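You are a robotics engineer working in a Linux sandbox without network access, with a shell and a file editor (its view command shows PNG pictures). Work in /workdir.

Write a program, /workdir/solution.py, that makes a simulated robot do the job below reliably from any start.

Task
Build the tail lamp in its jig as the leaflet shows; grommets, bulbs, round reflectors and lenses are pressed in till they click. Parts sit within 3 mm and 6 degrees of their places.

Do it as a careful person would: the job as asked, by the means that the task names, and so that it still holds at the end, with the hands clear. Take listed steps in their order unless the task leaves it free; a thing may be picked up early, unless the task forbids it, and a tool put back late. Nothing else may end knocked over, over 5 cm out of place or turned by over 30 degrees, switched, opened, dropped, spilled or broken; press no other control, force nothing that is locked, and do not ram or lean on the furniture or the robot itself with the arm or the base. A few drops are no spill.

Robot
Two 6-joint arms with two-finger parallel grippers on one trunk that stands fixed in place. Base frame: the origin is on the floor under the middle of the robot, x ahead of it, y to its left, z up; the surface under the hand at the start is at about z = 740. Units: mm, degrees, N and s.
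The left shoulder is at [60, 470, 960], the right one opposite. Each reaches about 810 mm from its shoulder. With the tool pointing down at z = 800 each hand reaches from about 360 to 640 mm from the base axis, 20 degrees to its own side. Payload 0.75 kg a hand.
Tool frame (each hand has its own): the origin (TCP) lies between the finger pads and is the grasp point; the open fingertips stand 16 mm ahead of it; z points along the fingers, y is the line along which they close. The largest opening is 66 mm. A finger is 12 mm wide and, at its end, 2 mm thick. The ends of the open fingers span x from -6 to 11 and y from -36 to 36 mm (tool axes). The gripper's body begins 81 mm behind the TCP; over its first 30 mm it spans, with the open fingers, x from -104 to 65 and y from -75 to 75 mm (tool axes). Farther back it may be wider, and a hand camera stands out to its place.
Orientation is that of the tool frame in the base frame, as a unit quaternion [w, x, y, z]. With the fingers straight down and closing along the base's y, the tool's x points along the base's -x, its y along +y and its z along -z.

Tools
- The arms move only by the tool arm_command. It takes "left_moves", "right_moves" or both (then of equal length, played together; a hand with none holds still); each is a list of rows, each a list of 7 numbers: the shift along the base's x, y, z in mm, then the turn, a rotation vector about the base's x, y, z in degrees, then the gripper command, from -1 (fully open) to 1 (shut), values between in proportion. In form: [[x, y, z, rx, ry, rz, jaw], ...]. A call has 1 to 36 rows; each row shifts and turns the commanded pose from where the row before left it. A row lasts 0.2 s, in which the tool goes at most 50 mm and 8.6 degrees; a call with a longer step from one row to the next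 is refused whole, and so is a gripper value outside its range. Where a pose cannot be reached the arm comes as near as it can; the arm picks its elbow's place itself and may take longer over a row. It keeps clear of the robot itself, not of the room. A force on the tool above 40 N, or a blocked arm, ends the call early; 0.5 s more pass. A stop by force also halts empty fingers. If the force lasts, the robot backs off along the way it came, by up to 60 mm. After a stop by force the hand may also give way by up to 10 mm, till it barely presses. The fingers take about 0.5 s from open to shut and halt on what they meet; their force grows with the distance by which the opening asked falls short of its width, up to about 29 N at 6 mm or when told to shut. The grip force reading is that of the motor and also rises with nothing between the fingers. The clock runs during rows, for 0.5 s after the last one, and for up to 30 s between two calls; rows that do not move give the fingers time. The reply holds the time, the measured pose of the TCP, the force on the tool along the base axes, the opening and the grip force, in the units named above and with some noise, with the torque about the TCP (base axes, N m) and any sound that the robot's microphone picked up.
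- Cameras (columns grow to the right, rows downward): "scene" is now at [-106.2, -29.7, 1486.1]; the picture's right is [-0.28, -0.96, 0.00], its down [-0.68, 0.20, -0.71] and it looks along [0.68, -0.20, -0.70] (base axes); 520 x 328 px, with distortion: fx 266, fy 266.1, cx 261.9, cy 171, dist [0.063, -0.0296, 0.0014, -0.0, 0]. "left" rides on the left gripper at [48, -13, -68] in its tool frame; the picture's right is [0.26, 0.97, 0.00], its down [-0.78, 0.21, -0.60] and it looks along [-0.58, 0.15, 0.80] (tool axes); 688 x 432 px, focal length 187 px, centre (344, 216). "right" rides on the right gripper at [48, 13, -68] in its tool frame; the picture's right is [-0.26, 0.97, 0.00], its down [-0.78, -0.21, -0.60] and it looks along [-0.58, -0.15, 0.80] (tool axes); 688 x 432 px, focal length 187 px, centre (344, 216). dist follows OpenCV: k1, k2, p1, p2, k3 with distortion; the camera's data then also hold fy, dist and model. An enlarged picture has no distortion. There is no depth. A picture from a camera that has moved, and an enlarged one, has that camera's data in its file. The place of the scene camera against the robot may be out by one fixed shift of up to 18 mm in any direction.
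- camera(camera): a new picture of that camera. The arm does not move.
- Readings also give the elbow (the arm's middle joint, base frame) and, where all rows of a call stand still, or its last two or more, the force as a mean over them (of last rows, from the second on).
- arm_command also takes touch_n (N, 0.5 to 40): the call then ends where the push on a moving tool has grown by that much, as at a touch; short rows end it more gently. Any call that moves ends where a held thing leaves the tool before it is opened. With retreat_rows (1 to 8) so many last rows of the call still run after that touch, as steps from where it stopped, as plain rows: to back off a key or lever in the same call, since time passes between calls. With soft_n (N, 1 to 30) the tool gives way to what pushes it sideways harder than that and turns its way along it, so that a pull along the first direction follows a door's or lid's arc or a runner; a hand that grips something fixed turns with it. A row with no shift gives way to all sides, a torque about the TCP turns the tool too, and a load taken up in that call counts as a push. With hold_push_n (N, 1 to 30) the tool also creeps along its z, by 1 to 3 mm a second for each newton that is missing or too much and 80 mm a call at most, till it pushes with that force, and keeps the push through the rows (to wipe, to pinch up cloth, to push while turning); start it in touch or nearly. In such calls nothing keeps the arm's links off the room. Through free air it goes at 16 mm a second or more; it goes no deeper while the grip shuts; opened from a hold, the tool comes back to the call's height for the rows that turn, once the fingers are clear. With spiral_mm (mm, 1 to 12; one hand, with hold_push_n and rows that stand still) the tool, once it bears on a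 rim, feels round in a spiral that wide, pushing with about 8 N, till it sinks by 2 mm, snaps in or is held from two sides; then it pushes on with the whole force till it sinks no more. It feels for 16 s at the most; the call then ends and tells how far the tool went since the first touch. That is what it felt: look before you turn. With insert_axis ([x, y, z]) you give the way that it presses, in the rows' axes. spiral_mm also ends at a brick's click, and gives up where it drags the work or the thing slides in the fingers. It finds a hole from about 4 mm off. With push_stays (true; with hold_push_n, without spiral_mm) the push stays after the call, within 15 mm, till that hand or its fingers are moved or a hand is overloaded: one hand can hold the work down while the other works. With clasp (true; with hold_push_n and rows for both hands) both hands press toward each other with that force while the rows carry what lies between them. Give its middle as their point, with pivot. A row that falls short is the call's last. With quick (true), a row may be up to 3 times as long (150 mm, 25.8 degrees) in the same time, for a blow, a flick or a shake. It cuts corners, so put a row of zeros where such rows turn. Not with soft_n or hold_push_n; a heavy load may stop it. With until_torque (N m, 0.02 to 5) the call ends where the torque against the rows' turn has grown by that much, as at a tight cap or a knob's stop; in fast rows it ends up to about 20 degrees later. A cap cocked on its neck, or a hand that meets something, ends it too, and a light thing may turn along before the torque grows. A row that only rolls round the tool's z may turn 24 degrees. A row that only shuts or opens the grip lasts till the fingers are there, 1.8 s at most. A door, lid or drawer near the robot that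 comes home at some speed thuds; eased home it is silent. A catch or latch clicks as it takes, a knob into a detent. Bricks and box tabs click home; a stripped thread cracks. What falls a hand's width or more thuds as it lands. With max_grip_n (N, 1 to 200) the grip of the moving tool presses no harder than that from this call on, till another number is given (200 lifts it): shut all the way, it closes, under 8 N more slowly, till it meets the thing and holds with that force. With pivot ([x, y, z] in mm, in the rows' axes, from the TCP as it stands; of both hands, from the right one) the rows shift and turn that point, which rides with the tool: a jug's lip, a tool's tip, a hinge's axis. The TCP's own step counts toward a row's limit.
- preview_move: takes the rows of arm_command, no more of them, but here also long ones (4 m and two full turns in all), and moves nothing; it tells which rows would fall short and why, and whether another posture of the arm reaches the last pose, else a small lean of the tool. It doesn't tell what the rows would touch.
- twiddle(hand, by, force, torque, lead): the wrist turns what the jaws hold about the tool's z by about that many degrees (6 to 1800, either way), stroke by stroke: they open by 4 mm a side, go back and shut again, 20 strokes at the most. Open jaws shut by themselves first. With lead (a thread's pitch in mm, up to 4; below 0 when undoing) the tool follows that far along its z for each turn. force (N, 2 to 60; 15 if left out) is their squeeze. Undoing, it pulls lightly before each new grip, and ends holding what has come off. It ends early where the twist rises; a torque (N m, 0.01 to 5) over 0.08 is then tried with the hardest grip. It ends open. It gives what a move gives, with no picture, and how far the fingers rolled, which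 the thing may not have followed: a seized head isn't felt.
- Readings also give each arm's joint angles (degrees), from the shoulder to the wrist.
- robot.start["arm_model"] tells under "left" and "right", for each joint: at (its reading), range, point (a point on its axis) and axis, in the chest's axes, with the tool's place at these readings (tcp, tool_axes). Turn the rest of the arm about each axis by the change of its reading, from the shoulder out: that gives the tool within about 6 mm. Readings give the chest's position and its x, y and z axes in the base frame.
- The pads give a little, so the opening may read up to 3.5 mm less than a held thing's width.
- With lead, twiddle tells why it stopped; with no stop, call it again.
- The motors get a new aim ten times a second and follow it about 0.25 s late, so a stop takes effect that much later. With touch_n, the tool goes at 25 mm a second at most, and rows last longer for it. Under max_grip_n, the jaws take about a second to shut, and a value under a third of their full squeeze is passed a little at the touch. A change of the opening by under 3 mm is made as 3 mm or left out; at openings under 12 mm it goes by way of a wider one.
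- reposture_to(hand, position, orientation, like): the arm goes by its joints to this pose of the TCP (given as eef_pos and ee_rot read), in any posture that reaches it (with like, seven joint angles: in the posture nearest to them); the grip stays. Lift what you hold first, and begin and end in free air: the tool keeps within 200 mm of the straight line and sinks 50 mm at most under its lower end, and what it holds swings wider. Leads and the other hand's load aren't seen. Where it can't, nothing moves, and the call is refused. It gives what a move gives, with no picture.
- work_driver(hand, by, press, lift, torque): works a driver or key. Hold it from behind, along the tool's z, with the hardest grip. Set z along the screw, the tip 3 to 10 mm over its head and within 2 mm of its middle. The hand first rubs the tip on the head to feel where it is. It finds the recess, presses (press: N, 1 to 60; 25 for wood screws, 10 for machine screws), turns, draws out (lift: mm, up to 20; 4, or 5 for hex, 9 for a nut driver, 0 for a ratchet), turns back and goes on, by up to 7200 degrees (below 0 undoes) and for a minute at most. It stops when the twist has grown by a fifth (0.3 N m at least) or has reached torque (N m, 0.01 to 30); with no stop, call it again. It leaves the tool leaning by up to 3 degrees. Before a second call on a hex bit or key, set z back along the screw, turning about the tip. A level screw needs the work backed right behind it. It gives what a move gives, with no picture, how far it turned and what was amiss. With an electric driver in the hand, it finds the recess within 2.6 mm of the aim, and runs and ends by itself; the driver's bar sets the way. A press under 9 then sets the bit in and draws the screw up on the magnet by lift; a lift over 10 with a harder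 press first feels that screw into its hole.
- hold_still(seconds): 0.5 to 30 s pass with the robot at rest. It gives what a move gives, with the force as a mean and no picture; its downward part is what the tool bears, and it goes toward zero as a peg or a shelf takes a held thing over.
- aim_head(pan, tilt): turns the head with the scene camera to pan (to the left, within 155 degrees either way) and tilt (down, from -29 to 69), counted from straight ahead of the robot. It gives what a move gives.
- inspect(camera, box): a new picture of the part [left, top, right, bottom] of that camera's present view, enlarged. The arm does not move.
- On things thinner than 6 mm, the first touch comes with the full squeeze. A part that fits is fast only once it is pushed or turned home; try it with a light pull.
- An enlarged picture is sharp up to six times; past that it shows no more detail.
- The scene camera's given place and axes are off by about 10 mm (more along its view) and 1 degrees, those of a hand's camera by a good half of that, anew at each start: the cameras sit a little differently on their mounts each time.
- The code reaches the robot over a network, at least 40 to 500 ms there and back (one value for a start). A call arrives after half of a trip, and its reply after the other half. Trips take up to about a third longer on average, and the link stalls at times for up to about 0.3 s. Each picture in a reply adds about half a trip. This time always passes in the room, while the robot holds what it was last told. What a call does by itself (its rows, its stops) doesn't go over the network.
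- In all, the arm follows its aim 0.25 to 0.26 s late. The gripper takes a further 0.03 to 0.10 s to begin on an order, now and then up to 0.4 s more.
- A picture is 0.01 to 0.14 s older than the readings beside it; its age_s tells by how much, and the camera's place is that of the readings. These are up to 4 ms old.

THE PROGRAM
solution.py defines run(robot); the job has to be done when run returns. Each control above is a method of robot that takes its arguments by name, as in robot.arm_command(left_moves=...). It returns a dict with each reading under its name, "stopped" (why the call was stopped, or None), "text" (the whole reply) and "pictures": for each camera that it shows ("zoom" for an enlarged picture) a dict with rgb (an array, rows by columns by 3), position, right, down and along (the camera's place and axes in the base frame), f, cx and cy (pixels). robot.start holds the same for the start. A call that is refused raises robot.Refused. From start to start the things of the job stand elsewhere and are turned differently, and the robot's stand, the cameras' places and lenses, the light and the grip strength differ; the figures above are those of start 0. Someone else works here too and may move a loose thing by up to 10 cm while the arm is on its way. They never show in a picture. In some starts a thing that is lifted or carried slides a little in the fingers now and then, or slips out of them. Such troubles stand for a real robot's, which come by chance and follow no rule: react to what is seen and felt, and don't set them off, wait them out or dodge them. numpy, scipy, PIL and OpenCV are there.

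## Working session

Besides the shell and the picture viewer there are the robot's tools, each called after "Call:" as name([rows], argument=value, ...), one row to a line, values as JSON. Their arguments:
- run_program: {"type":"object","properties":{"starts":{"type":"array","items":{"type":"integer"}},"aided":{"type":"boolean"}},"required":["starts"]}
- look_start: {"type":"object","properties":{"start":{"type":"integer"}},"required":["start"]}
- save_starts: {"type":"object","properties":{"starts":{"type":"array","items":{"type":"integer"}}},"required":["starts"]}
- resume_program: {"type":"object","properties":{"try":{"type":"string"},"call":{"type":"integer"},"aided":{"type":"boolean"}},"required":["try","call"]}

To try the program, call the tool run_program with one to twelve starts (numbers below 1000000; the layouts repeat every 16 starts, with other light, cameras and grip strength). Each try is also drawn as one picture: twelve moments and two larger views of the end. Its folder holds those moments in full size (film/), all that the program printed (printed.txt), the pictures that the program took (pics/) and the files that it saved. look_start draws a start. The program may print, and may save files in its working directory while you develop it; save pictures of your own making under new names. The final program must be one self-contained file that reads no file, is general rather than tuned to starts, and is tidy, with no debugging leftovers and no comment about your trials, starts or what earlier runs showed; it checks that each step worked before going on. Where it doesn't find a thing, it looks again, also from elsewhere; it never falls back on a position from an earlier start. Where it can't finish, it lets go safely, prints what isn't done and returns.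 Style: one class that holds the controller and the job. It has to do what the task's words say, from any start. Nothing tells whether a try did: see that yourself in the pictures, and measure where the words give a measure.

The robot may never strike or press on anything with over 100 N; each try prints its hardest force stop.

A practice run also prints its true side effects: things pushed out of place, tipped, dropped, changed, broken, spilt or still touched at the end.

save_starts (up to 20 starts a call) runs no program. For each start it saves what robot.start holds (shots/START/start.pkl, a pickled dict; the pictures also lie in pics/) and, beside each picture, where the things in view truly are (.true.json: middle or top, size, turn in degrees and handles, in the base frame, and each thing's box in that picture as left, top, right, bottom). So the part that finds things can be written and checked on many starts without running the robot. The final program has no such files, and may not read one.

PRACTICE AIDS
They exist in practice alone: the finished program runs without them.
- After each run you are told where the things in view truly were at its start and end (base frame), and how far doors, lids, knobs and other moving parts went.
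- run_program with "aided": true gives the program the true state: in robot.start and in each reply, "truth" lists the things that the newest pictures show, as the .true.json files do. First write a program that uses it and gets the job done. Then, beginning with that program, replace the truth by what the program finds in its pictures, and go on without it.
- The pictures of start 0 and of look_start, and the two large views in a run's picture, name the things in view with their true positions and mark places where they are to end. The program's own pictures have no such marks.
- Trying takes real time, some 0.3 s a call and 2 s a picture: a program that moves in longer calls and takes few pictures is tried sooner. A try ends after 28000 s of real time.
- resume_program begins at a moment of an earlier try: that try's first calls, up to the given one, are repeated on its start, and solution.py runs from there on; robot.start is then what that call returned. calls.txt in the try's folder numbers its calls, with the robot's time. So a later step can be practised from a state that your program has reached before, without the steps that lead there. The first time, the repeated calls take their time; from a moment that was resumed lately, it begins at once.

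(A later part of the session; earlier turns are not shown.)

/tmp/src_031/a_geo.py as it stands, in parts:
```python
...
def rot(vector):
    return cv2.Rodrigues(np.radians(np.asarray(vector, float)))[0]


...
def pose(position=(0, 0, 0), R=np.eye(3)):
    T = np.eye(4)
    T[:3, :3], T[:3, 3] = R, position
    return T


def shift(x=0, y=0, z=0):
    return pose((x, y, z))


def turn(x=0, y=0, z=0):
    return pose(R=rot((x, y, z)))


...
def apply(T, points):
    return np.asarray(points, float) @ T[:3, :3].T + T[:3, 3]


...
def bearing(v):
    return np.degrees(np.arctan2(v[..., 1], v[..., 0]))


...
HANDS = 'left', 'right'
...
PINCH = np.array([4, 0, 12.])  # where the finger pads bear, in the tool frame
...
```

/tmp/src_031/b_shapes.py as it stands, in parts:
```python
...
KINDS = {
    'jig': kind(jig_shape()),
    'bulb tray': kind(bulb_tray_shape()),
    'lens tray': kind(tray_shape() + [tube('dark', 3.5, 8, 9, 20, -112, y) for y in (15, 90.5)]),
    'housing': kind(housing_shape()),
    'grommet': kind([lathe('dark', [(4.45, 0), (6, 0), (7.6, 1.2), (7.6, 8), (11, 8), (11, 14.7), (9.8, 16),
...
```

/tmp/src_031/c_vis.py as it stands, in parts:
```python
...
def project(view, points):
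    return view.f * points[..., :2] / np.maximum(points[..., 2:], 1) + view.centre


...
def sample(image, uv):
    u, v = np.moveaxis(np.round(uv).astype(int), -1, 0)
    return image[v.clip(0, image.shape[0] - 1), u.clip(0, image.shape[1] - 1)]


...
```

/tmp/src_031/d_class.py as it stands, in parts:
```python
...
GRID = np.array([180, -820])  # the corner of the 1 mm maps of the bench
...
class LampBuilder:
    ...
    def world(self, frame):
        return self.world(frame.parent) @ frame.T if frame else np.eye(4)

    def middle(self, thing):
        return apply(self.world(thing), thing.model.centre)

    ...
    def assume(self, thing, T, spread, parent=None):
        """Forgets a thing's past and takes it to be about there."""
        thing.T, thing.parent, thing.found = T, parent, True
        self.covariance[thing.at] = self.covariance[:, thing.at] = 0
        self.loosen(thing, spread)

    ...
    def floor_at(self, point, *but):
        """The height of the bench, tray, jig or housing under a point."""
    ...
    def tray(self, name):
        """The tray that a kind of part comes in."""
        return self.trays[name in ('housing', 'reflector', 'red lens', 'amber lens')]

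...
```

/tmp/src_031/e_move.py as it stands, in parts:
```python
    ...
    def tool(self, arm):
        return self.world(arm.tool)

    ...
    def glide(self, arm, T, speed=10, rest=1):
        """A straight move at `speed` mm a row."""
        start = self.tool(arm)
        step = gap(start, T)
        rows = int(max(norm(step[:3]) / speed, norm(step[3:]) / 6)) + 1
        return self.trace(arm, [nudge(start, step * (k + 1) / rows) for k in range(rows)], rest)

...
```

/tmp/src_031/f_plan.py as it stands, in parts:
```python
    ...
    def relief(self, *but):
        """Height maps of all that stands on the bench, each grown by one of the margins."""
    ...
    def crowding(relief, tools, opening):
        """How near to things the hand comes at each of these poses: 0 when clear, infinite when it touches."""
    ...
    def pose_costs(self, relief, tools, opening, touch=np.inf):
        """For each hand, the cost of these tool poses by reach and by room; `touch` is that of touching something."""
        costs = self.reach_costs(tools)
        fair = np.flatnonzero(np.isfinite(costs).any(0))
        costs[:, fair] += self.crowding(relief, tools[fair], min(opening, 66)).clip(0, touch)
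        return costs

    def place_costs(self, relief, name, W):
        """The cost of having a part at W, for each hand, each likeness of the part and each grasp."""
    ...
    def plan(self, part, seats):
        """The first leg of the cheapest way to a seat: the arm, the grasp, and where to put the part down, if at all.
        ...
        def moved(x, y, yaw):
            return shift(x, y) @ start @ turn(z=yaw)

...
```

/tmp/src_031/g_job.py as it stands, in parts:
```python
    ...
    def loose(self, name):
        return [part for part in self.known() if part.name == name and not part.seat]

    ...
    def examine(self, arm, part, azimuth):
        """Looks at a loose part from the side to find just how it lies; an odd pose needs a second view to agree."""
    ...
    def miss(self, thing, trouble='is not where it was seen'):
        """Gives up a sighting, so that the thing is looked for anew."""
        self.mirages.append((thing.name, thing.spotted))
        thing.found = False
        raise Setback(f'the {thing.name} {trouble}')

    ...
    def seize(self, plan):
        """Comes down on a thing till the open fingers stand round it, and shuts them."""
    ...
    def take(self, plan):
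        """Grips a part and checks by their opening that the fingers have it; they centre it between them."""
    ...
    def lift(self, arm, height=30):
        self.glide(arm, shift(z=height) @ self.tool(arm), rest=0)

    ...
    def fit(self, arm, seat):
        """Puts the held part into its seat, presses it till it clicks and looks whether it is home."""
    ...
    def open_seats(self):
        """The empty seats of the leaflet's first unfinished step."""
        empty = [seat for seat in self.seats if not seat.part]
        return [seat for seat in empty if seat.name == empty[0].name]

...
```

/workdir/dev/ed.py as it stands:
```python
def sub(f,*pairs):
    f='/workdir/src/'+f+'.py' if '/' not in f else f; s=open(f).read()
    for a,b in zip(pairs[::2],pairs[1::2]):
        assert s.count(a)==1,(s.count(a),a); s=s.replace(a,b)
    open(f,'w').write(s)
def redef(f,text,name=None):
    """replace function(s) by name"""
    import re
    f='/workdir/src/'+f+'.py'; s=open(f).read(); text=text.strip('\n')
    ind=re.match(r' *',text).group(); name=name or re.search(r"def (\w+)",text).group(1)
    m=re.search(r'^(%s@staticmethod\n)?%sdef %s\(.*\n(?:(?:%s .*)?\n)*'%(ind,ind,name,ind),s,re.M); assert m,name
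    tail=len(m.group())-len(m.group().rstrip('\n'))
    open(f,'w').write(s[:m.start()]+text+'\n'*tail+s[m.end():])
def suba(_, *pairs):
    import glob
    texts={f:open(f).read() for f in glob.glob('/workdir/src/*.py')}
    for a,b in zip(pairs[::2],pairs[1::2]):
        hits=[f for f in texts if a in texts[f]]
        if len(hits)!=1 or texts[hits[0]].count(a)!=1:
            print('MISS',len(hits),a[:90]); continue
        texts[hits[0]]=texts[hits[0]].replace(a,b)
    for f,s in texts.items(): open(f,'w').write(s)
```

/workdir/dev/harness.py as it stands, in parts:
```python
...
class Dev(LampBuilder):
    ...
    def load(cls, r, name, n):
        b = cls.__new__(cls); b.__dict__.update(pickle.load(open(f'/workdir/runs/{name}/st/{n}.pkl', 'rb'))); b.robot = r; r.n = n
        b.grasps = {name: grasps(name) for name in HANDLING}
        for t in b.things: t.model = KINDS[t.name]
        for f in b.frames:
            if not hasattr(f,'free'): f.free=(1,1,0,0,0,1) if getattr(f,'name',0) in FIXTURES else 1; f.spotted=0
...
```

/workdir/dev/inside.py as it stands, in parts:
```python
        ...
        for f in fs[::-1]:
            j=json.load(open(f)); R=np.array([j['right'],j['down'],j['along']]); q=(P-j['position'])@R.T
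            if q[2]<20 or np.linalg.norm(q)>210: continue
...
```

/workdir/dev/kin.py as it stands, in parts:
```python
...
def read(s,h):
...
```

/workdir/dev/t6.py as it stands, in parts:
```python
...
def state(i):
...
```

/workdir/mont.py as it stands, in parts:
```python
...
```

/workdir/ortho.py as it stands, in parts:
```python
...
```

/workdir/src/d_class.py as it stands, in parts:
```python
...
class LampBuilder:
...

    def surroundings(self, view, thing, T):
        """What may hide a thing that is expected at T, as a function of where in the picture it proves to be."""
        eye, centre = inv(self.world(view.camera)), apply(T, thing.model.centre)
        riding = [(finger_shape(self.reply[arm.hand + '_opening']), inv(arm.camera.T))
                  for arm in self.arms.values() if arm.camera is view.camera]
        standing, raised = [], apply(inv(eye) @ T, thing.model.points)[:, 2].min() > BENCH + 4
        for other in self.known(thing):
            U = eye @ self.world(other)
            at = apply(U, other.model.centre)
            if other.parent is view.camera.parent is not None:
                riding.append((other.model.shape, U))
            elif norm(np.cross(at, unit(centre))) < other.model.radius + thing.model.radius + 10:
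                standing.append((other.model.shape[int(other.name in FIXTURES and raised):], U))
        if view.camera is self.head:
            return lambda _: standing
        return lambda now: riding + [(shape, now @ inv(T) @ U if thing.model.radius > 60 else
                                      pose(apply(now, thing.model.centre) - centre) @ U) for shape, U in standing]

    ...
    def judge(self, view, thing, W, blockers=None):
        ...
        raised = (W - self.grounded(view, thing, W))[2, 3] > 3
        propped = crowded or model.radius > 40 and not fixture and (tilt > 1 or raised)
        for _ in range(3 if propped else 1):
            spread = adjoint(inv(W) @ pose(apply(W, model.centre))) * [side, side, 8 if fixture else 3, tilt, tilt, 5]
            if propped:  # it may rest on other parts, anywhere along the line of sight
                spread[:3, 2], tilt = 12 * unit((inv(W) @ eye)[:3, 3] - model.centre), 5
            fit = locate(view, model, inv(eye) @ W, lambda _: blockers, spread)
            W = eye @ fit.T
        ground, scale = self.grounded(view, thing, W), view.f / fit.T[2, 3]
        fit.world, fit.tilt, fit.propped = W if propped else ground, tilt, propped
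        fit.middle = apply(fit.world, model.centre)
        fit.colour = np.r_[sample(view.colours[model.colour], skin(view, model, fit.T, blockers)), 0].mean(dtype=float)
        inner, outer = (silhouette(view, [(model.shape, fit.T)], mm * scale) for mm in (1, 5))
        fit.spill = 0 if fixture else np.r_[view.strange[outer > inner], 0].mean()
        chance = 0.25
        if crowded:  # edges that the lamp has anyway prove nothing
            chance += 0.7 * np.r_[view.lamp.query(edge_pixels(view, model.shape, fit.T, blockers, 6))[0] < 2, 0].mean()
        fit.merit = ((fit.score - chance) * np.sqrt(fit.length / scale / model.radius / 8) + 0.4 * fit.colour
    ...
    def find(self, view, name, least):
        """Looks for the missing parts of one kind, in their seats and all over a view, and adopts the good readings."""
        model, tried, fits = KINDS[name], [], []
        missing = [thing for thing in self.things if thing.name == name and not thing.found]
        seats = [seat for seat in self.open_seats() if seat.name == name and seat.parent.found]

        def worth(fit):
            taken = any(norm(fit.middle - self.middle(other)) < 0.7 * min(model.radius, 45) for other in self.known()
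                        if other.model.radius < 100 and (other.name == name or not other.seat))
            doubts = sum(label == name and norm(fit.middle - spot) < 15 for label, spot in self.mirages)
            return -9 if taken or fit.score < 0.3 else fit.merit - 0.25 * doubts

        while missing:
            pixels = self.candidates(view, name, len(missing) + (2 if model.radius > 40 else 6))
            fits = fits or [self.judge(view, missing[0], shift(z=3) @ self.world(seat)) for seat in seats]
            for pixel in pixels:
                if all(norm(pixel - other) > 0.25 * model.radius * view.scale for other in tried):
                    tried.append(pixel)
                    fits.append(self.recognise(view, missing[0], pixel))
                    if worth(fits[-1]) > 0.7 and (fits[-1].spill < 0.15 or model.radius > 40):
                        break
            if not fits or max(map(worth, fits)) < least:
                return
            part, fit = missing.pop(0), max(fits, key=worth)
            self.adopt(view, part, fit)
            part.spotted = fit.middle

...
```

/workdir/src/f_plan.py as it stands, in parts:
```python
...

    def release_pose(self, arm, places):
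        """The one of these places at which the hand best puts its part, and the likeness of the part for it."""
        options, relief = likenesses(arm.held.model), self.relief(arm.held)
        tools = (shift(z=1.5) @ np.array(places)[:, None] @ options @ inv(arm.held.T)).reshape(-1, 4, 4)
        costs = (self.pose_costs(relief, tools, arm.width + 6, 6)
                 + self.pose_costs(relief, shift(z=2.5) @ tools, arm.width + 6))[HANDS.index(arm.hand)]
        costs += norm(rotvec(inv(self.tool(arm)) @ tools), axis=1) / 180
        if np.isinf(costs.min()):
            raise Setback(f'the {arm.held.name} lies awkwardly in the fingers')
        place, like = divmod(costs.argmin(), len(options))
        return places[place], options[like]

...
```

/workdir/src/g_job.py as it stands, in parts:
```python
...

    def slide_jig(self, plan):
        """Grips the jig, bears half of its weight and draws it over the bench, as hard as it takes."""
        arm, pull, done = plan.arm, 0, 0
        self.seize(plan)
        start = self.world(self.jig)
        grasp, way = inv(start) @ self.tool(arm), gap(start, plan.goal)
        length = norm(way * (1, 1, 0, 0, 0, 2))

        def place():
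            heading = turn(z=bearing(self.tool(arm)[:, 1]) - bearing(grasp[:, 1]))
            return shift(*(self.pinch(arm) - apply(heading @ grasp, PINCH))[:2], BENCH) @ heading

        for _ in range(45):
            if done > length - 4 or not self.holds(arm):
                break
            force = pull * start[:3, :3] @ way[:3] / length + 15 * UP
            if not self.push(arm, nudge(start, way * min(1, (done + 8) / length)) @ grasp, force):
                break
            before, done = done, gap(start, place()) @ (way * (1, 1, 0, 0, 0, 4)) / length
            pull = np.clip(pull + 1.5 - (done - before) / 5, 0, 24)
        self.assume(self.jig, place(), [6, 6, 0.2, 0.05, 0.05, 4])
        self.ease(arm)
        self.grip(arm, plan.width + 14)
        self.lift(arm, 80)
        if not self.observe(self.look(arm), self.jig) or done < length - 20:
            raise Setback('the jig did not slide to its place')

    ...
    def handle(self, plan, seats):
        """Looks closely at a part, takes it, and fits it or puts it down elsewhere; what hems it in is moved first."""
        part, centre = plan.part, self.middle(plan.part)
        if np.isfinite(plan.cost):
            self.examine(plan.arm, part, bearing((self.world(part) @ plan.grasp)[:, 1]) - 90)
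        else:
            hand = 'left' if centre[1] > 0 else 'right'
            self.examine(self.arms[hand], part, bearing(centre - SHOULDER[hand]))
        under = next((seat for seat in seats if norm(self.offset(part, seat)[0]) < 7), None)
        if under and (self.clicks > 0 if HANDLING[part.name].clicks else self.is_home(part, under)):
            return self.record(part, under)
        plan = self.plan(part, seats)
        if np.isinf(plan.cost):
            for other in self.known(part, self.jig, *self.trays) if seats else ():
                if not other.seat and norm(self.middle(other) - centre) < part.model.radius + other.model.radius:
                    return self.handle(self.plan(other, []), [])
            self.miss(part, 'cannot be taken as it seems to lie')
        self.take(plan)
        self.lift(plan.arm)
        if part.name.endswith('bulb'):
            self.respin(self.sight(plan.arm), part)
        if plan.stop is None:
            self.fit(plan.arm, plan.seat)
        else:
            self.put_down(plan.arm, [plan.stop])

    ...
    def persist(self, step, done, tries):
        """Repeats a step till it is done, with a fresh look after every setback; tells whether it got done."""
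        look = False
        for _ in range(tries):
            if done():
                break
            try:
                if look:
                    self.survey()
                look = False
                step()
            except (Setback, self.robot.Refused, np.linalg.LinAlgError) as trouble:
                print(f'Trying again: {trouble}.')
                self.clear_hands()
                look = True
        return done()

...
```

```bash
cd /workdir; cat > dev/spot.py <<'E'
# usage: spot.py out rundir x y z halfmm [from to] -> crops round a world point in all pictures that show it
import sys, glob, json, os, numpy as np, cv2
out, run = sys.argv[1:3]; P=np.array(list(map(float,sys.argv[3:6]))); half=float(sys.argv[6]); tiles=[]
lo,hi=(map(int,sys.argv[7:9]) if len(sys.argv)>7 else (0,9999))
for f in sorted(glob.glob(f'runs/{run}/pics/*.json'),key=lambda f:int(os.path.basename(f).split('_')[0])):
    if not lo<=int(os.path.basename(f).split('_')[0])<=hi: continue
    j=json.load(open(f)); R=np.array([j['right'],j['down'],j['along']]); q=(P-j['position'])@R.T
    if q[2]<20: continue
    im=cv2.imread(f[:-4]+'png'); F=j.get('f',j.get('fx')); uv=q[:2]/q[2]*F+(j['cx'],j['cy'])
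    if not ((uv>0)&(uv<im.shape[1::-1])).all(): continue
    k=110/(half*F/q[2]); T=cv2.warpAffine(im,np.array([[k,0,110-k*uv[0]],[0,k,110-k*uv[1]]]),(220,220),flags=cv2.INTER_CUBIC)
    cv2.putText(T,os.path.basename(f)[:-5],(2,11),0,0.4,(0,255,255),1); tiles.append(T)
print(len(tiles))
while len(tiles)%7: tiles.append(0*tiles[0])
cv2.imwrite(out,np.vstack([np.hstack(tiles[i:i+7]) for i in range(0,len(tiles),7)]))
E
python3 dev/spot.py /tmp/m.png 032_start114 395 -535 755 65 0 427
```

```text
20
```

View /tmp/m.png

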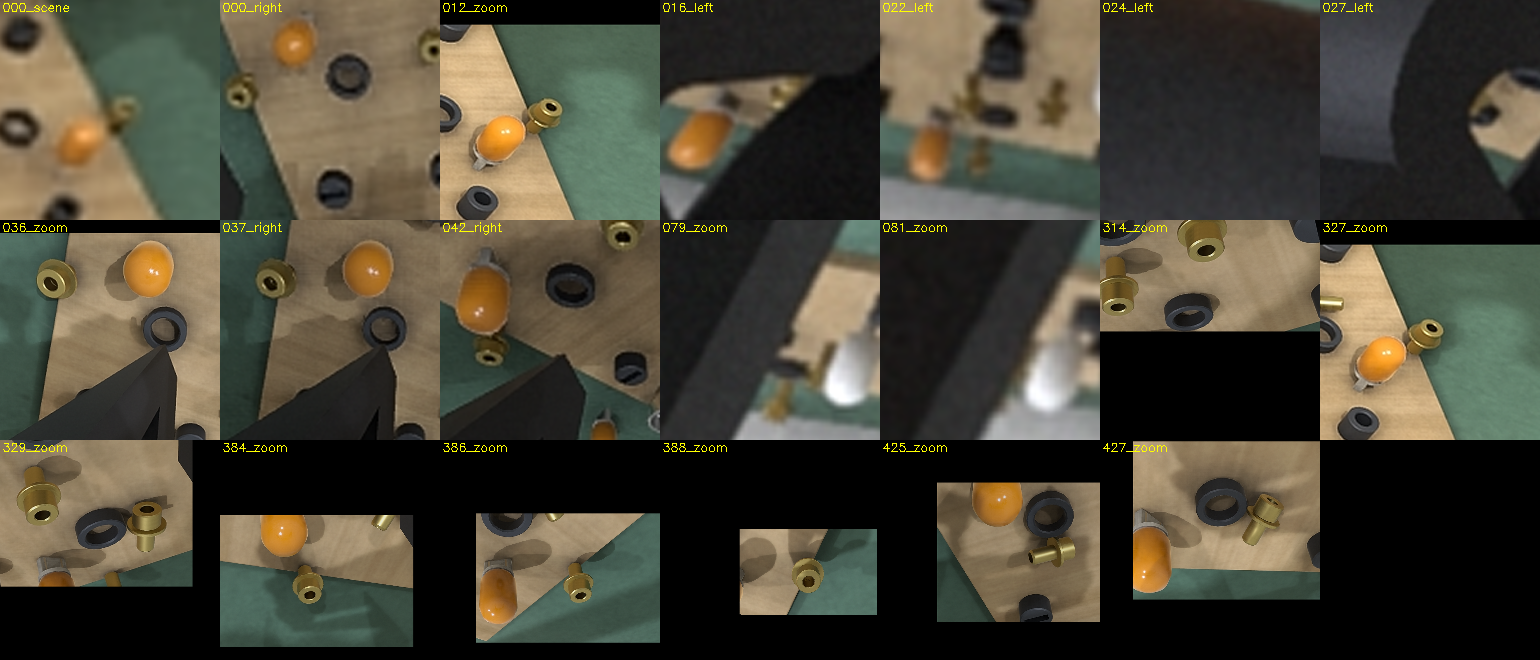

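```bash
cd /workdir; P=runs/032_start114/pics; F=$(ls $P/31[0-9]_*.png); echo $F; python3 mont.py /tmp/m.png 2 0.8 $F; for f in $F; do cat ${f%png}json | cut -c1-60; echo; done
```

```text
runs/032_start114/pics/311_zoom.png runs/032_start114/pics/314_zoom.png runs/032_start114/pics/317_zoom.png
(692, 1100, 3)
{"position": [358.8, -57.1, 881.0], "right": [-0.8698, 0.493

{"position": [463.5, -305.1, 876.3], "right": [0.8678, -0.48

{"position": [459.2, -383.3, 860.4], "right": [0.7862, -0.61
```

View /tmp/m.png

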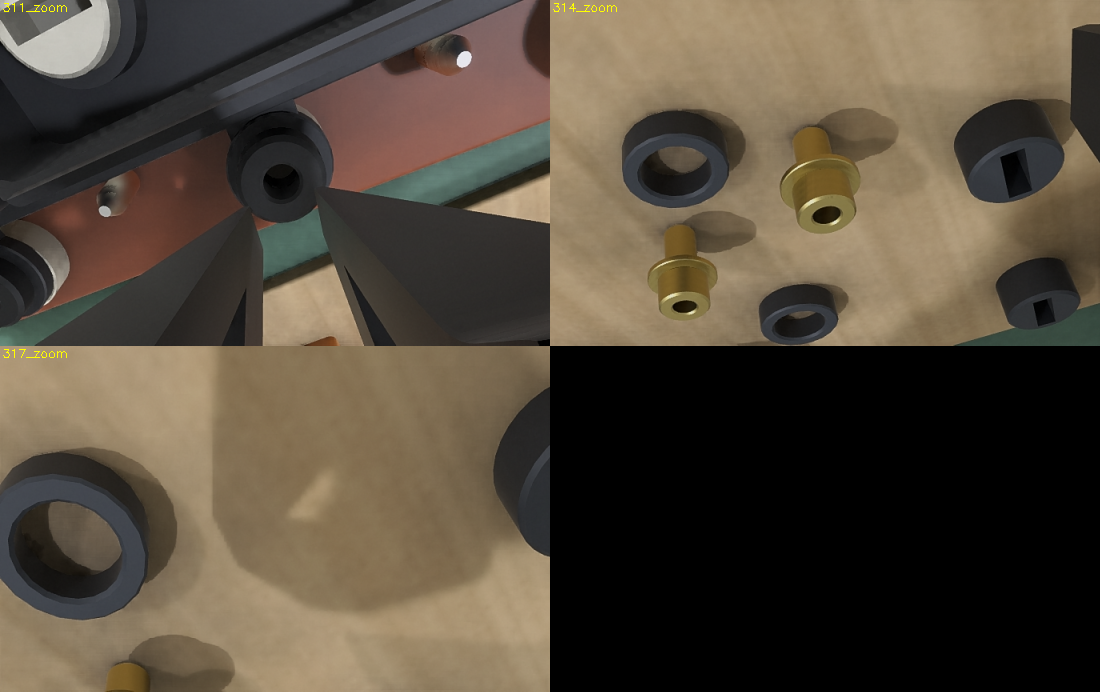

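```bash
cd /workdir; cat dev/t6.py; cat mk.sh; cat dev/x9.py; cat dev/full.py
```

```text
exec(open('dev/base.py').read())
def state(i):
    b=LampBuilder(Record(start=pickle.load(open(f'shots/{i}/start.pkl','rb')))); g=b.grasps; b.__dict__.update(pickle.load(open(f'v/state{i}.pkl','rb'))); b.grasps=g; [(setattr(t,'model',KINDS[t.name]),setattr(t,'tried',[]),setattr(t,'likely',None)) for t in b.things]; return b
def tiltof(G): return np.degrees(np.arctan2(-G[2,0],-G[2,2]))
def why(b,part,s):
    r=b.relief(part); flat=[x*0+700 for x in r]; f=lambda r,W:b.place_costs(r,part.name,W).min((1,2)).round(1)
    return '\n    %s %s lean %d: take %s| seat %s %s| pl %d'%(part.name,b.middle(part)[:2].round(),lean(b.world(part)),f(r,b.world(part)),s.T[:2,3],f(r,b.world(s)),len(b.resting_places(r,part,part.T)))
if __name__=='__main__':
  for i in map(int,sys.argv[1:]):
    b=state(i); t0=time.time(); out=['JIG %s y%d e%.0f'%(b.jig.T[:2,3].round(),bearing(b.jig.T[:,0]),b.effort(b.jig.T[None])[0])]
    for _ in range(5):
        p=b.plan_slide()
        if not p: break
        if p.in_way:
            b.lane[:]=0; cv2.fillConvexPoly(b.lane,cv2.convexHull((p.track-GRID).reshape(-1,2)[:,::-1].astype('i4')),1); b.lane=cv2.dilate(b.lane,disc(15))
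            q=b.plan(p.in_way[0],[]); out.append('ASIDE %s %.1f %s'%(q.part.name,q.cost,None if q.stop is None else q.stop[:2,3].round())); b.lane[:]=0
            if q.stop is not None: q.part.T=q.stop
            continue
        out.append('-> %s y%d e%.0f %s'%(apply(p.goal,[0,0,0])[:2].round(),bearing(p.goal[:,0]),b.effort(p.goal[None])[0],p.arm.hand[0]+str(apply(p.grasp,PINCH)[:2].round())+'t%d c%.1f'%(tiltof(p.grasp),b.crowding(b.relief(),(b.jig.T@p.grasp)[None],p.width+9)[0]))); b.jig.T=p.goal
    out.append('%.0fs'%(time.time()-t0))
    for s in b.seats:
        S=[x for x in b.seats if x.name==s.name and not x.part]
        c=[b.plan(p,S) for p in b.loose(s.name)]
        if not c: out.append(s.name+'?'); continue
        p=min(c,key=lambda p:p.cost); s=p.seat
        if p.cost>5: out.append(why(b,p.part,s)+' => %s%d%s/%.1f'%(p.arm.hand[0].upper(),tiltof(p.grasp),'*%d'%lean(p.stop) if p.stop is not None else '',p.cost))
        elif s.name=='housing': out.append('H w%d t%d c%.1f'%(p.width,tiltof(p.grasp),p.cost))
        p.part.T,p.part.parent,p.part.seat,s.part=s.T,s.parent,s,p.part
    print(i,*out,'%.0fs'%(time.time()-t0),flush=True)
#!/bin/bash
cd /workdir; if [ -n "$1" ]; then cat src/*.py dev/harness.py "$@" > solution.py; else cat src/*.py > solution.py; fi; python3 -m py_compile solution.py; wc -l solution.py
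START=int(os.getcwd().split('start')[-1]) if 'start' in os.getcwd() else 0
RNG=np.random.default_rng(START)
class X(Dev):
    bad=0
    def trace(self, arm, path, rest=1):
        p=arm.held
        if p and lean(arm.origin)>45: p.drops=9
        if p and 'lens' in p.name and getattr(self,'cur',None) and len(path)>5 and getattr(p,'drops',0)<2 and norm(path[0][:2,3]-path[-1][:2,3])>40:
            p.drops=getattr(p,'drops',0)+1; k=int(RNG.uniform(.05,.3)*len(path))+1
            super().trace(arm,path[:k],0); jaw=arm.jaw; arm.jaw=min(arm.width+6,66); self.command(arm,[],3); arm.jaw=jaw; self.command(arm,[],3)
            say('DROP',p.name,self.robot.n,k,len(path),self.middle(p).round()); raise Setback('test drop')
        return super().trace(arm,path,rest)
    def clear_hands(self):
        self.bad+=1; super().clear_hands()
    def record(self,part,seat):
        self.bad=0; super().record(part,seat)
    def advance(self):
        if len(self.seats)==20:
            S=self.seats; self.seats=[S[0],S[17],S[18],S[19]]
        if self.bad>7:
            s=self.open_seats()[0]; say('GIVEUP',s.name); self.bad=0
            if s.name=='housing': raise Quit()
            self.seats=[x for x in self.seats if x is not s]
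        if all(s.part for s in self.seats): raise Quit()
        super().advance()
def main(r):
    global SMAX,TMAX
    full=START%16 not in (2,6); SMAX=12 if full else 40; TMAX=2800 if full else 1800
    b=(Dev if full else X)(r)
    try: b.build()
    finally: b.save(); b.snap(None,b.middle(b.housing)); import resource; u=resource.getrusage(0); say('END cpu %.0f rss %d'%(u.ru_utime,u.ru_maxrss/1e3))
def main(r):
    b=Dev(r); b.build(); b.save(); b.snap(None,b.middle(b.housing)); import resource; u=resource.getrusage(0); say('END cpu %.0f rss %d'%(u.ru_utime,u.ru_maxrss/1e3))
```

```bash
cd /workdir; ls dev | tr '\n' ' '; cat dev/x8.py | head -70
```

```text
base.py c1.py c10.py c11.py c2.py c3.py c4.py c5.py c6.py c7.py c8.py c9.py calls.py collect.py e1.py e2.py e3.py e4.py e5.py ed.py fitlib.py full.py full2.py harness.py inside.py jigviews.pkl kin.py lg.py lib.py maps.py mounts.pkl pairs.py replay.py self.pkl spot.py t1.py t10.py t11.py t12.py t13.py t14.py t15.py t16.py t17.py t18.py t19.py t2.py t20.py t21.py t22.py t23.py t24.py t25.py t26.py t27.py t28.py t29.py t3.py t30.py t31.py t32.py t33.py t34.py t35.py t36.py t37.py t38.py t39.py t4.py t40.py t41.py t42.py t43.py t44.py t5.py t6.py t7.py t8.py t9.py tr.py vis.py x1.py x2.py x3.py x4.py x5.py x6.py x7.py x8.py x9.py START=int(os.getcwd().split('start')[-1]) if 'start' in os.getcwd() else 0
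RNG=np.random.default_rng(START)
class X(Dev):
    dropped=(); bad=0
    def trace(self, arm, path, rest=1):
        p=arm.held
        if p and getattr(self,'cur',None) and len(path)>6 and p.name not in self.dropped and norm(path[0][:2,3]-path[-1][:2,3])>40:
            self.dropped+=(p.name,); k=int(RNG.uniform(.25,1)*len(path))+1
            super().trace(arm,path[:k],0); jaw=arm.jaw; arm.jaw=min(arm.width+6,66); self.command(arm,[],3); arm.jaw=jaw; self.command(arm,[],3)
            say('DROP',p.name,self.robot.n,k,len(path),self.middle(p).round()); raise Setback('test drop')
        return super().trace(arm,path,rest)
    def clear_hands(self):
        self.bad+=1; super().clear_hands()
    def record(self,part,seat):
        self.bad=0; super().record(part,seat)
    def advance(self):
        if len(self.seats)==20:
            S=self.seats; k=START%3; w=START%2
            self.seats=[S[0],S[1+k],S[4+k],S[8] if w else S[7],S[11] if w else S[13],S[15+w],S[17],S[18],S[19]]
        if self.bad>4:
            s=self.open_seats()[0]; say('GIVEUP',s.name); self.bad=0
            if s.name=='housing': raise Quit()
            self.seats=[x for x in self.seats if x is not s]
        if all(s.part for s in self.seats): raise Quit()
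        super().advance()
def main(r):
    global SMAX
    full=START%16 in (1,4); SMAX=9 if full else 40
    b=(Dev if full else X)(r)
    try: b.build()
    finally: b.save(); b.snap(None,b.middle(b.housing)); import resource; u=resource.getrusage(0); say('END cpu %.0f rss %d'%(u.ru_utime,u.ru_maxrss/1e3))
```

```bash
cd /workdir; cat dev/base.py | head -20; cat > dev/t45.py <<'E'
# lying parts slid in a random direction till they touch something: how often is there no grip?
src=open('dev/t6.py').read().split("if __name__")[0]; exec(src)
def cases(b,name,tilt,n,rng):
    part=b.loose(name)[0]; home=part.T.copy(); r=b.relief(part); m=part.model; out=[]
    dense=np.vstack([m.points]+[s.quads.mean(1) for s in m.shape])
    while len(out)<n:
        R=turn(z=rng.uniform(0,360))@turn(x=tilt)@turn(z=rng.uniform(0,360) if m.radius<40 else 0)@pose(-m.centre)
        xy=b.middle(b.tray(name))[:2]+rng.uniform(-170,170,2); d=rot([0,0,rng.uniform(0,360)])[0,:2]
        z=b.floor_at(np.r_[xy,0],part); last=None
        for s in np.arange(0,rng.uniform(40,100),1.):
            W=shift(*xy+s*d,z-apply(R,m.points)[:,2].min())@R; P=apply(W,dense)
            if (P[:,2]+.5<sample(r[0].T,P[:,:2]-GRID)).any(): break
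            last=W
        else: continue
        if last is not None and abs(b.floor_at(apply(last,m.centre),part)-z)<1 and last[0,3]>290: out.append(last)
    return part,home,r,out
if __name__=='__main__':
  for i in map(int,sys.argv[1:]):
    b=state(i); rng=np.random.default_rng(i)
    for name,tilt in (('collar',0),('collar',71),('collar',107),('collar',180),('grommet',0),('grommet',65),('grommet',90),('grommet',180),('white bulb',90),('bowl',0),('bowl',66),('bowl',180),('reflector',25),('reflector',180),('amber lens',0),('red lens',0)):
        part,home,r,Ws=cases(b,name,tilt,30,rng)
        c=np.array([b.place_costs(r,name,W).min() for W in Ws])
        print(i,name,tilt,'none %d/30'%np.isinf(c).sum(),'tight %d'%(np.isfinite(c)&(c>2.8)).sum(),flush=True)
E
time python3 dev/t45.py 2
```

```text
import sys,glob,json,pickle,time,os
os.environ.setdefault('OMP_NUM_THREADS','1'); os.environ.setdefault('OPENBLAS_NUM_THREADS','1')
open('/tmp/_sol%d.py'%os.getpid(),'w').write(SRC:=''.join(open(f).read() for f in sorted(glob.glob('/workdir/src/*.py'))))
exec(compile(SRC,'/tmp/_sol%d.py'%os.getpid(),'exec'))
sys.path.insert(0,'/workdir')
from ortho import load
np.set_printoptions(precision=2,suppress=True,linewidth=170)
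def campose(p):
    U,_,Vt=np.linalg.svd(np.c_[p['right'],p['down'],p['along']]); return pose(p['position'],U@Vt)
def oldsurvey(i):
    d=glob.glob(f'/workdir/runs/00[567]_start{i}')[0]
    return [load(f) for f in sorted(glob.glob(d+'/pics/*zoom.png'))],pickle.load(open(d+'/truth.pkl','rb'))
def draw(view,bodies,sc=1,img=None,step=3,gamma=.75):
    img=cv2.resize((255*(view.rgb/255)**gamma).astype('u1'),None,fx=sc,fy=sc,interpolation=cv2.INTER_CUBIC) if img is None else img
    cols=[(0,255,0),(0,255,255),(255,0,255),(255,255,0)]
    for k,(m,T) in enumerate(bodies):
        P,D,_=outline(view,m,T,bodies[:k]+bodies[k+1:],step=step/sc)
        uv=((project(view,apply(T,P))+.5)*sc).astype(int); img[uv[:,1],uv[:,0]]=cols[k%4]
    return img
def sheet(I,cols,name='v/a.png',sc=1):
2 collar 0 none 0/30 tight 1
2 collar 71 none 7/30 tight 8
2 collar 107 none 11/30 tight 8
2 collar 180 none 1/30 tight 2
2 grommet 0 none 0/30 tight 1
2 grommet 65 none 1/30 tight 3
2 grommet 90 none 8/30 tight 2
2 grommet 180 none 0/30 tight 1
2 white bulb 90 none 8/30 tight 2
2 bowl 0 none 0/30 tight 0
2 bowl 66 none 1/30 tight 1
2 bowl 180 none 0/30 tight 0
2 reflector 25 none 0/30 tight 3
2 reflector 180 none 1/30 tight 2
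2 amber lens 0 none 0/30 tight 0
2 red lens 0 none 0/30 tight 0
real	0m17.764s
user	0m17.216s
sys	0m0.206s
```

```bash
cd /workdir; cat > dev/t46.py <<'E'
exec(open('dev/t45.py').read().rsplit("if __name__",1)[0])
def endwise(name):
    m=KINDS[name]; out=[]
    for a in range(0,360,10):
        for s in (-90,90):
            for short in (0,2,3):
                out.append(shift(z=m.height/2)@turn(z=a)@turn(x=s)@shift(z=-short)@pose(-PINCH))
    return np.array(out)
for i in map(int,sys.argv[1:]):
    b=state(i); rng=np.random.default_rng(i)
    for name,tilt in (('collar',71),('collar',107),('collar',180),('grommet',65),('grommet',90),('white bulb',90),('bowl',66),('reflector',180)):
        part,home,r,Ws=cases(b,name,tilt,60,rng)
        c=np.array([b.place_costs(r,name,W).min() for W in Ws]); E=endwise(name)
        e=np.array([b.pose_costs(r,W@E,part.model.height+8).min() for W in Ws])
        print(i,name,tilt,'none %d/60'%np.isinf(c).sum(),e[np.isinf(c)].round(1),flush=True)
E
time python3 dev/t46.py 2
```

```text
2 collar 71 none 16/60 [inf 3.8 inf 3.8 3.8 inf inf 3.9 inf 3.9 3.8 inf 3.8 3.9 3.8 3.8]
2 collar 107 none 26/60 [inf 1.6 2.1 1.2 inf 1.7 3.7 inf 2.  0.9 inf 0.9 inf 1.7 inf 4.6 1.6 3.7 4.  3.9 1.9 1.  1.7 4.6 0.9 0.9]
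2 collar 180 none 2/60 [inf inf]
2 grommet 65 none 8/60 [inf 2.6 1.9 2.6 inf 2.6 2.6 3.5]
2 grommet 90 none 17/60 [0.  0.2 0.1 0.  inf 0.9 0.9 0.  0.2 0.9 inf 0.9 0.2 2.9 inf 0.2 0. ]
2 white bulb 90 none 10/60 [1.2 0.9 0.  0.  2.9 0.  0.9 0.9 inf inf]
2 bowl 66 none 1/60 [1.5]
2 reflector 180 none 1/60 [inf]
real	0m18.741s
user	0m18.288s
sys	0m0.226s
```

```bash
cd /workdir; cat > /tmp/e9.py <<'E'
exec(open('dev/ed.py').read())
sub('f_plan','''    def release_pose(self, arm, places):
''','''    def plan_shove(self, part):
        """The stroke by which the shut fingertips best push a part to where it can be gripped."""
        W, centre, whole, relief = self.world(part), self.middle(part), self.relief(), self.relief(part)
        points, options = apply(W, part.model.points), []
        stances = np.array([shift(z=height) @ turn(z=azimuth) @ turn(y=180 - tilt) @ shift(-4, 0, -16)
                            for height in (3.5, 6, 9) for azimuth in range(0, 360, 15) for tilt in (0, 15, 30)])
        for ahead in (rot([0, 0, azimuth])[:, 0] for azimuth in range(0, 360, 10)):
            behind = centre + ahead * (((points - centre) @ ahead).min() - 14)
            tools = shift(*behind[:2], points[:, 2].min()) @ stances
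            track = points + np.arange(3, 19, 3)[:, None, None] * ahead
            rubbing = (sample(relief[0].T, track[..., :2] - GRID) > track[..., 2] + 2).mean()
            costs = (self.pose_costs(whole, tools, 9) + (stances @ (4, 0, 16, 1))[:, 2] / 2
                     + np.max([self.crowding(relief, pose(mm * ahead) @ tools, 0) for mm in (8, 16, 24)], axis=0)
                     + min(self.place_costs(relief, part.name, pose(17 * ahead) @ W).min(), 12) + 100 * rubbing
                     + 20 * (not sample(self.bench.T, (centre + 70 * ahead)[None, :2] - GRID)[0]))
            hand, best = np.unravel_index(costs.argmin(), costs.shape)
            options.append(Record(cost=costs.min(), part=part, arm=self.arms[HANDS[hand]], width=0,
                                  grasp=inv(W) @ tools[best], ahead=ahead))
        return min(options, key=lambda option: option.cost)

    def release_pose(self, arm, places):
''')
sub('g_job','''    def slide_jig(self, plan):
''','''    def shove(self, plan):
        """Pushes a part that leaves the fingers no room into the open, and looks whether it has moved."""
        arm, part, before = plan.arm, plan.part, self.middle(plan.part)
        if np.isfinite(plan.cost):
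            self.seize(plan)
            self.glide(arm, pose(24 * plan.ahead) @ self.world(part) @ plan.grasp, 2)
            self.lift(arm, 40)
            self.assume(part, pose(17 * plan.ahead) @ self.world(part), [8, 8, 1, 5, 5, 20])
            self.examine(arm, part, bearing(self.tool(arm)[:, 1]) - 90)
        if norm(self.middle(part) - before) < 4:
            self.miss(part, 'cannot be taken as it seems to lie')

    def slide_jig(self, plan):
''','''            self.miss(part, 'cannot be taken as it seems to lie')
        self.take(plan)
''','''            return self.shove(self.plan_shove(part))
        self.take(plan)
''','''            except (Setback, self.robot.Refused, np.linalg.LinAlgError) as trouble:
''','''            except (Setback, self.robot.Refused, ValueError, cv2.error) as trouble:
''')
sub('d_class','''        seats = [seat for seat in self.open_seats() if seat.name == name and seat.parent.found]
''','''        seats = [seat for seat in self.open_seats()
                 if seat.name == name and seat.parent.found and self.shows(view, seat)]
''','''    def surroundings(self, view, thing, T):
''','''    def shows(self, view, frame):
        at = apply(inv(self.world(view.camera)), self.world(frame)[:3, 3])
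        return at[2] > 50 and (abs(project(view, at) - view.size / 2) < view.size / 2).all()

    def surroundings(self, view, thing, T):
''','''view.f / fit.T[2, 3]
''','''view.f / max(fit.T[2, 3], 20)
''')
E
python3 /tmp/e9.py; grep -n "def sample" -A8 src/c_vis.py; grep -n "def project" -A5 src/c_vis.py; grep -n "def make_view" -A12 src/c_vis.py
cat > dev/t47.py <<'E'
exec(open('dev/t45.py').read().rsplit("if __name__",1)[0])
for i in map(int,sys.argv[1:]):
    b=state(i); rng=np.random.default_rng(i)
    for name,tilt in (('collar',71),('collar',107),('collar',180),('grommet',65),('grommet',90),('white bulb',90),('bowl',66),('reflector',180)):
        part,home,r,Ws=cases(b,name,tilt,40,rng); out=[]; t0=time.time()
        for W in Ws:
            if np.isinf(b.place_costs(r,name,W).min()):
                part.T=W; p=b.plan_shove(part); T=W@p.grasp
                out.append('%.0f/%.1f/h%.0f'%(p.cost,b.place_costs(r,name,pose(17*p.ahead)@W).min(),apply(T,[4,0,16])[2]-apply(W,part.model.points)[:,2].min()))
        part.T=home
        print(i,name,tilt,*out,'%.1fs'%((time.time()-t0)/max(len(out),1)),flush=True)
E
time python3 dev/t47.py 2
```

```text
254:def sample(image, uv):
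255-    u, v = np.moveaxis(np.round(uv).astype(int), -1, 0)
256-    return image[v.clip(0, image.shape[0] - 1), u.clip(0, image.shape[1] - 1)]
257-
258-
259-def skin(view, model, T, blockers):
260-    """Pixels spread over those visible faces of a thing that have its main colour."""
261-    solids = [solid for solid in model.shape if solid.colour == model.colour]
262-    quads = np.concatenate([solid.quads for solid in solids])
6:def project(view, points):
7-    return view.f * points[..., :2] / np.maximum(points[..., 2:], 1) + view.centre
8-
9-
10-def hidden(points, blockers):
11-    """Which of the points lie behind a solid."""
72:def make_view(camera, rgb, f, cx, cy):
73-    """A picture with its gradients and, for twelve edge directions, the distance to the nearest such edge."""
74-    image = cv2.GaussianBlur(np.log(rgb.astype('f4') + 25), (0, 0), 0.9)
75-    gx, gy = cv2.Sobel(image, -1, 1, 0) / 8, cv2.Sobel(image, -1, 0, 1) / 8
76-    xx, yy, xy = (gx * gx).sum(2), (gy * gy).sum(2), (gx * gy).sum(2)
77-    angle, size = 0.5 * np.arctan2(2 * xy, xx - yy), np.sqrt(xx + yy) * 1e4
78-    edges = cv2.Canny((size * np.cos(angle)).astype('i2'), (size * np.sin(angle)).astype('i2'), 300, 600,
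79-                      L2gradient=True) > 0
80-    layers = [~(edges & (np.abs(np.cos(angle - k * np.pi / 12)) > 0.96)) for k in range(12)]
81-    distances = [cv2.distanceTransform(layer.astype('u1'), cv2.DIST_L2, 3).clip(0, 255).round().astype('u1')
82-                 for layer in layers]
83-    return Record(camera=camera, rgb=rgb, f=f, centre=np.array([cx, cy]) - 0.5, size=np.array(rgb.shape[1::-1]),
84-                  gradients=(gx, gy), distances=np.array(distances))
2 collar 71 4/0.6/h6 7/1.5/h6 9/4.0/h6 4/0.2/h6 11/6.0/h6 7/0.2/h9 9/5.9/h3 6/1.1/h6 3/0.0/h4 3/0.3/h4 6/1.2/h6 5/0.2/h6 4/0.0/h4 3.0s
2 collar 107 3/1.0/h4 3/1.0/h4 5/0.9/h6 3/0.9/h3 8/2.9/h6 15/inf/h4 8/2.9/h6 3/1.0/h4 7/3.1/h3 13/0.9/h6 15/inf/h4 2/0.2/h4 6/1.0/h6 9/3.7/h4 4/0.4/h6 18/inf/h6 6/2.9/h4 3.2s
2 collar 180 15/0.9/h4 5.9s
2 grommet 65 10/5.7/h4 6/0.3/h4 6/1.2/h6 4/0.1/h3 4/0.5/h4 3.3s
2 grommet 90 4/0.3/h4 5/0.9/h6 3/0.5/h4 7/3.1/h4 5/0.8/h4 5/0.3/h4 8/1.0/h6 3.2s
2 white bulb 90 2/0.3/h4 9/3.3/h6 3/0.3/h4 3/0.3/h4 2/0.2/h4 4/1.5/h3 2/0.3/h4 4/0.9/h4 2/0.2/h4 3/0.4/h4 5/0.9/h3 3.1s
2 bowl 66 0.9s
2 reflector 180 16/inf/h6 3.7s
real	3m2.428s
user	3m1.055s
sys	0m0.537s
```

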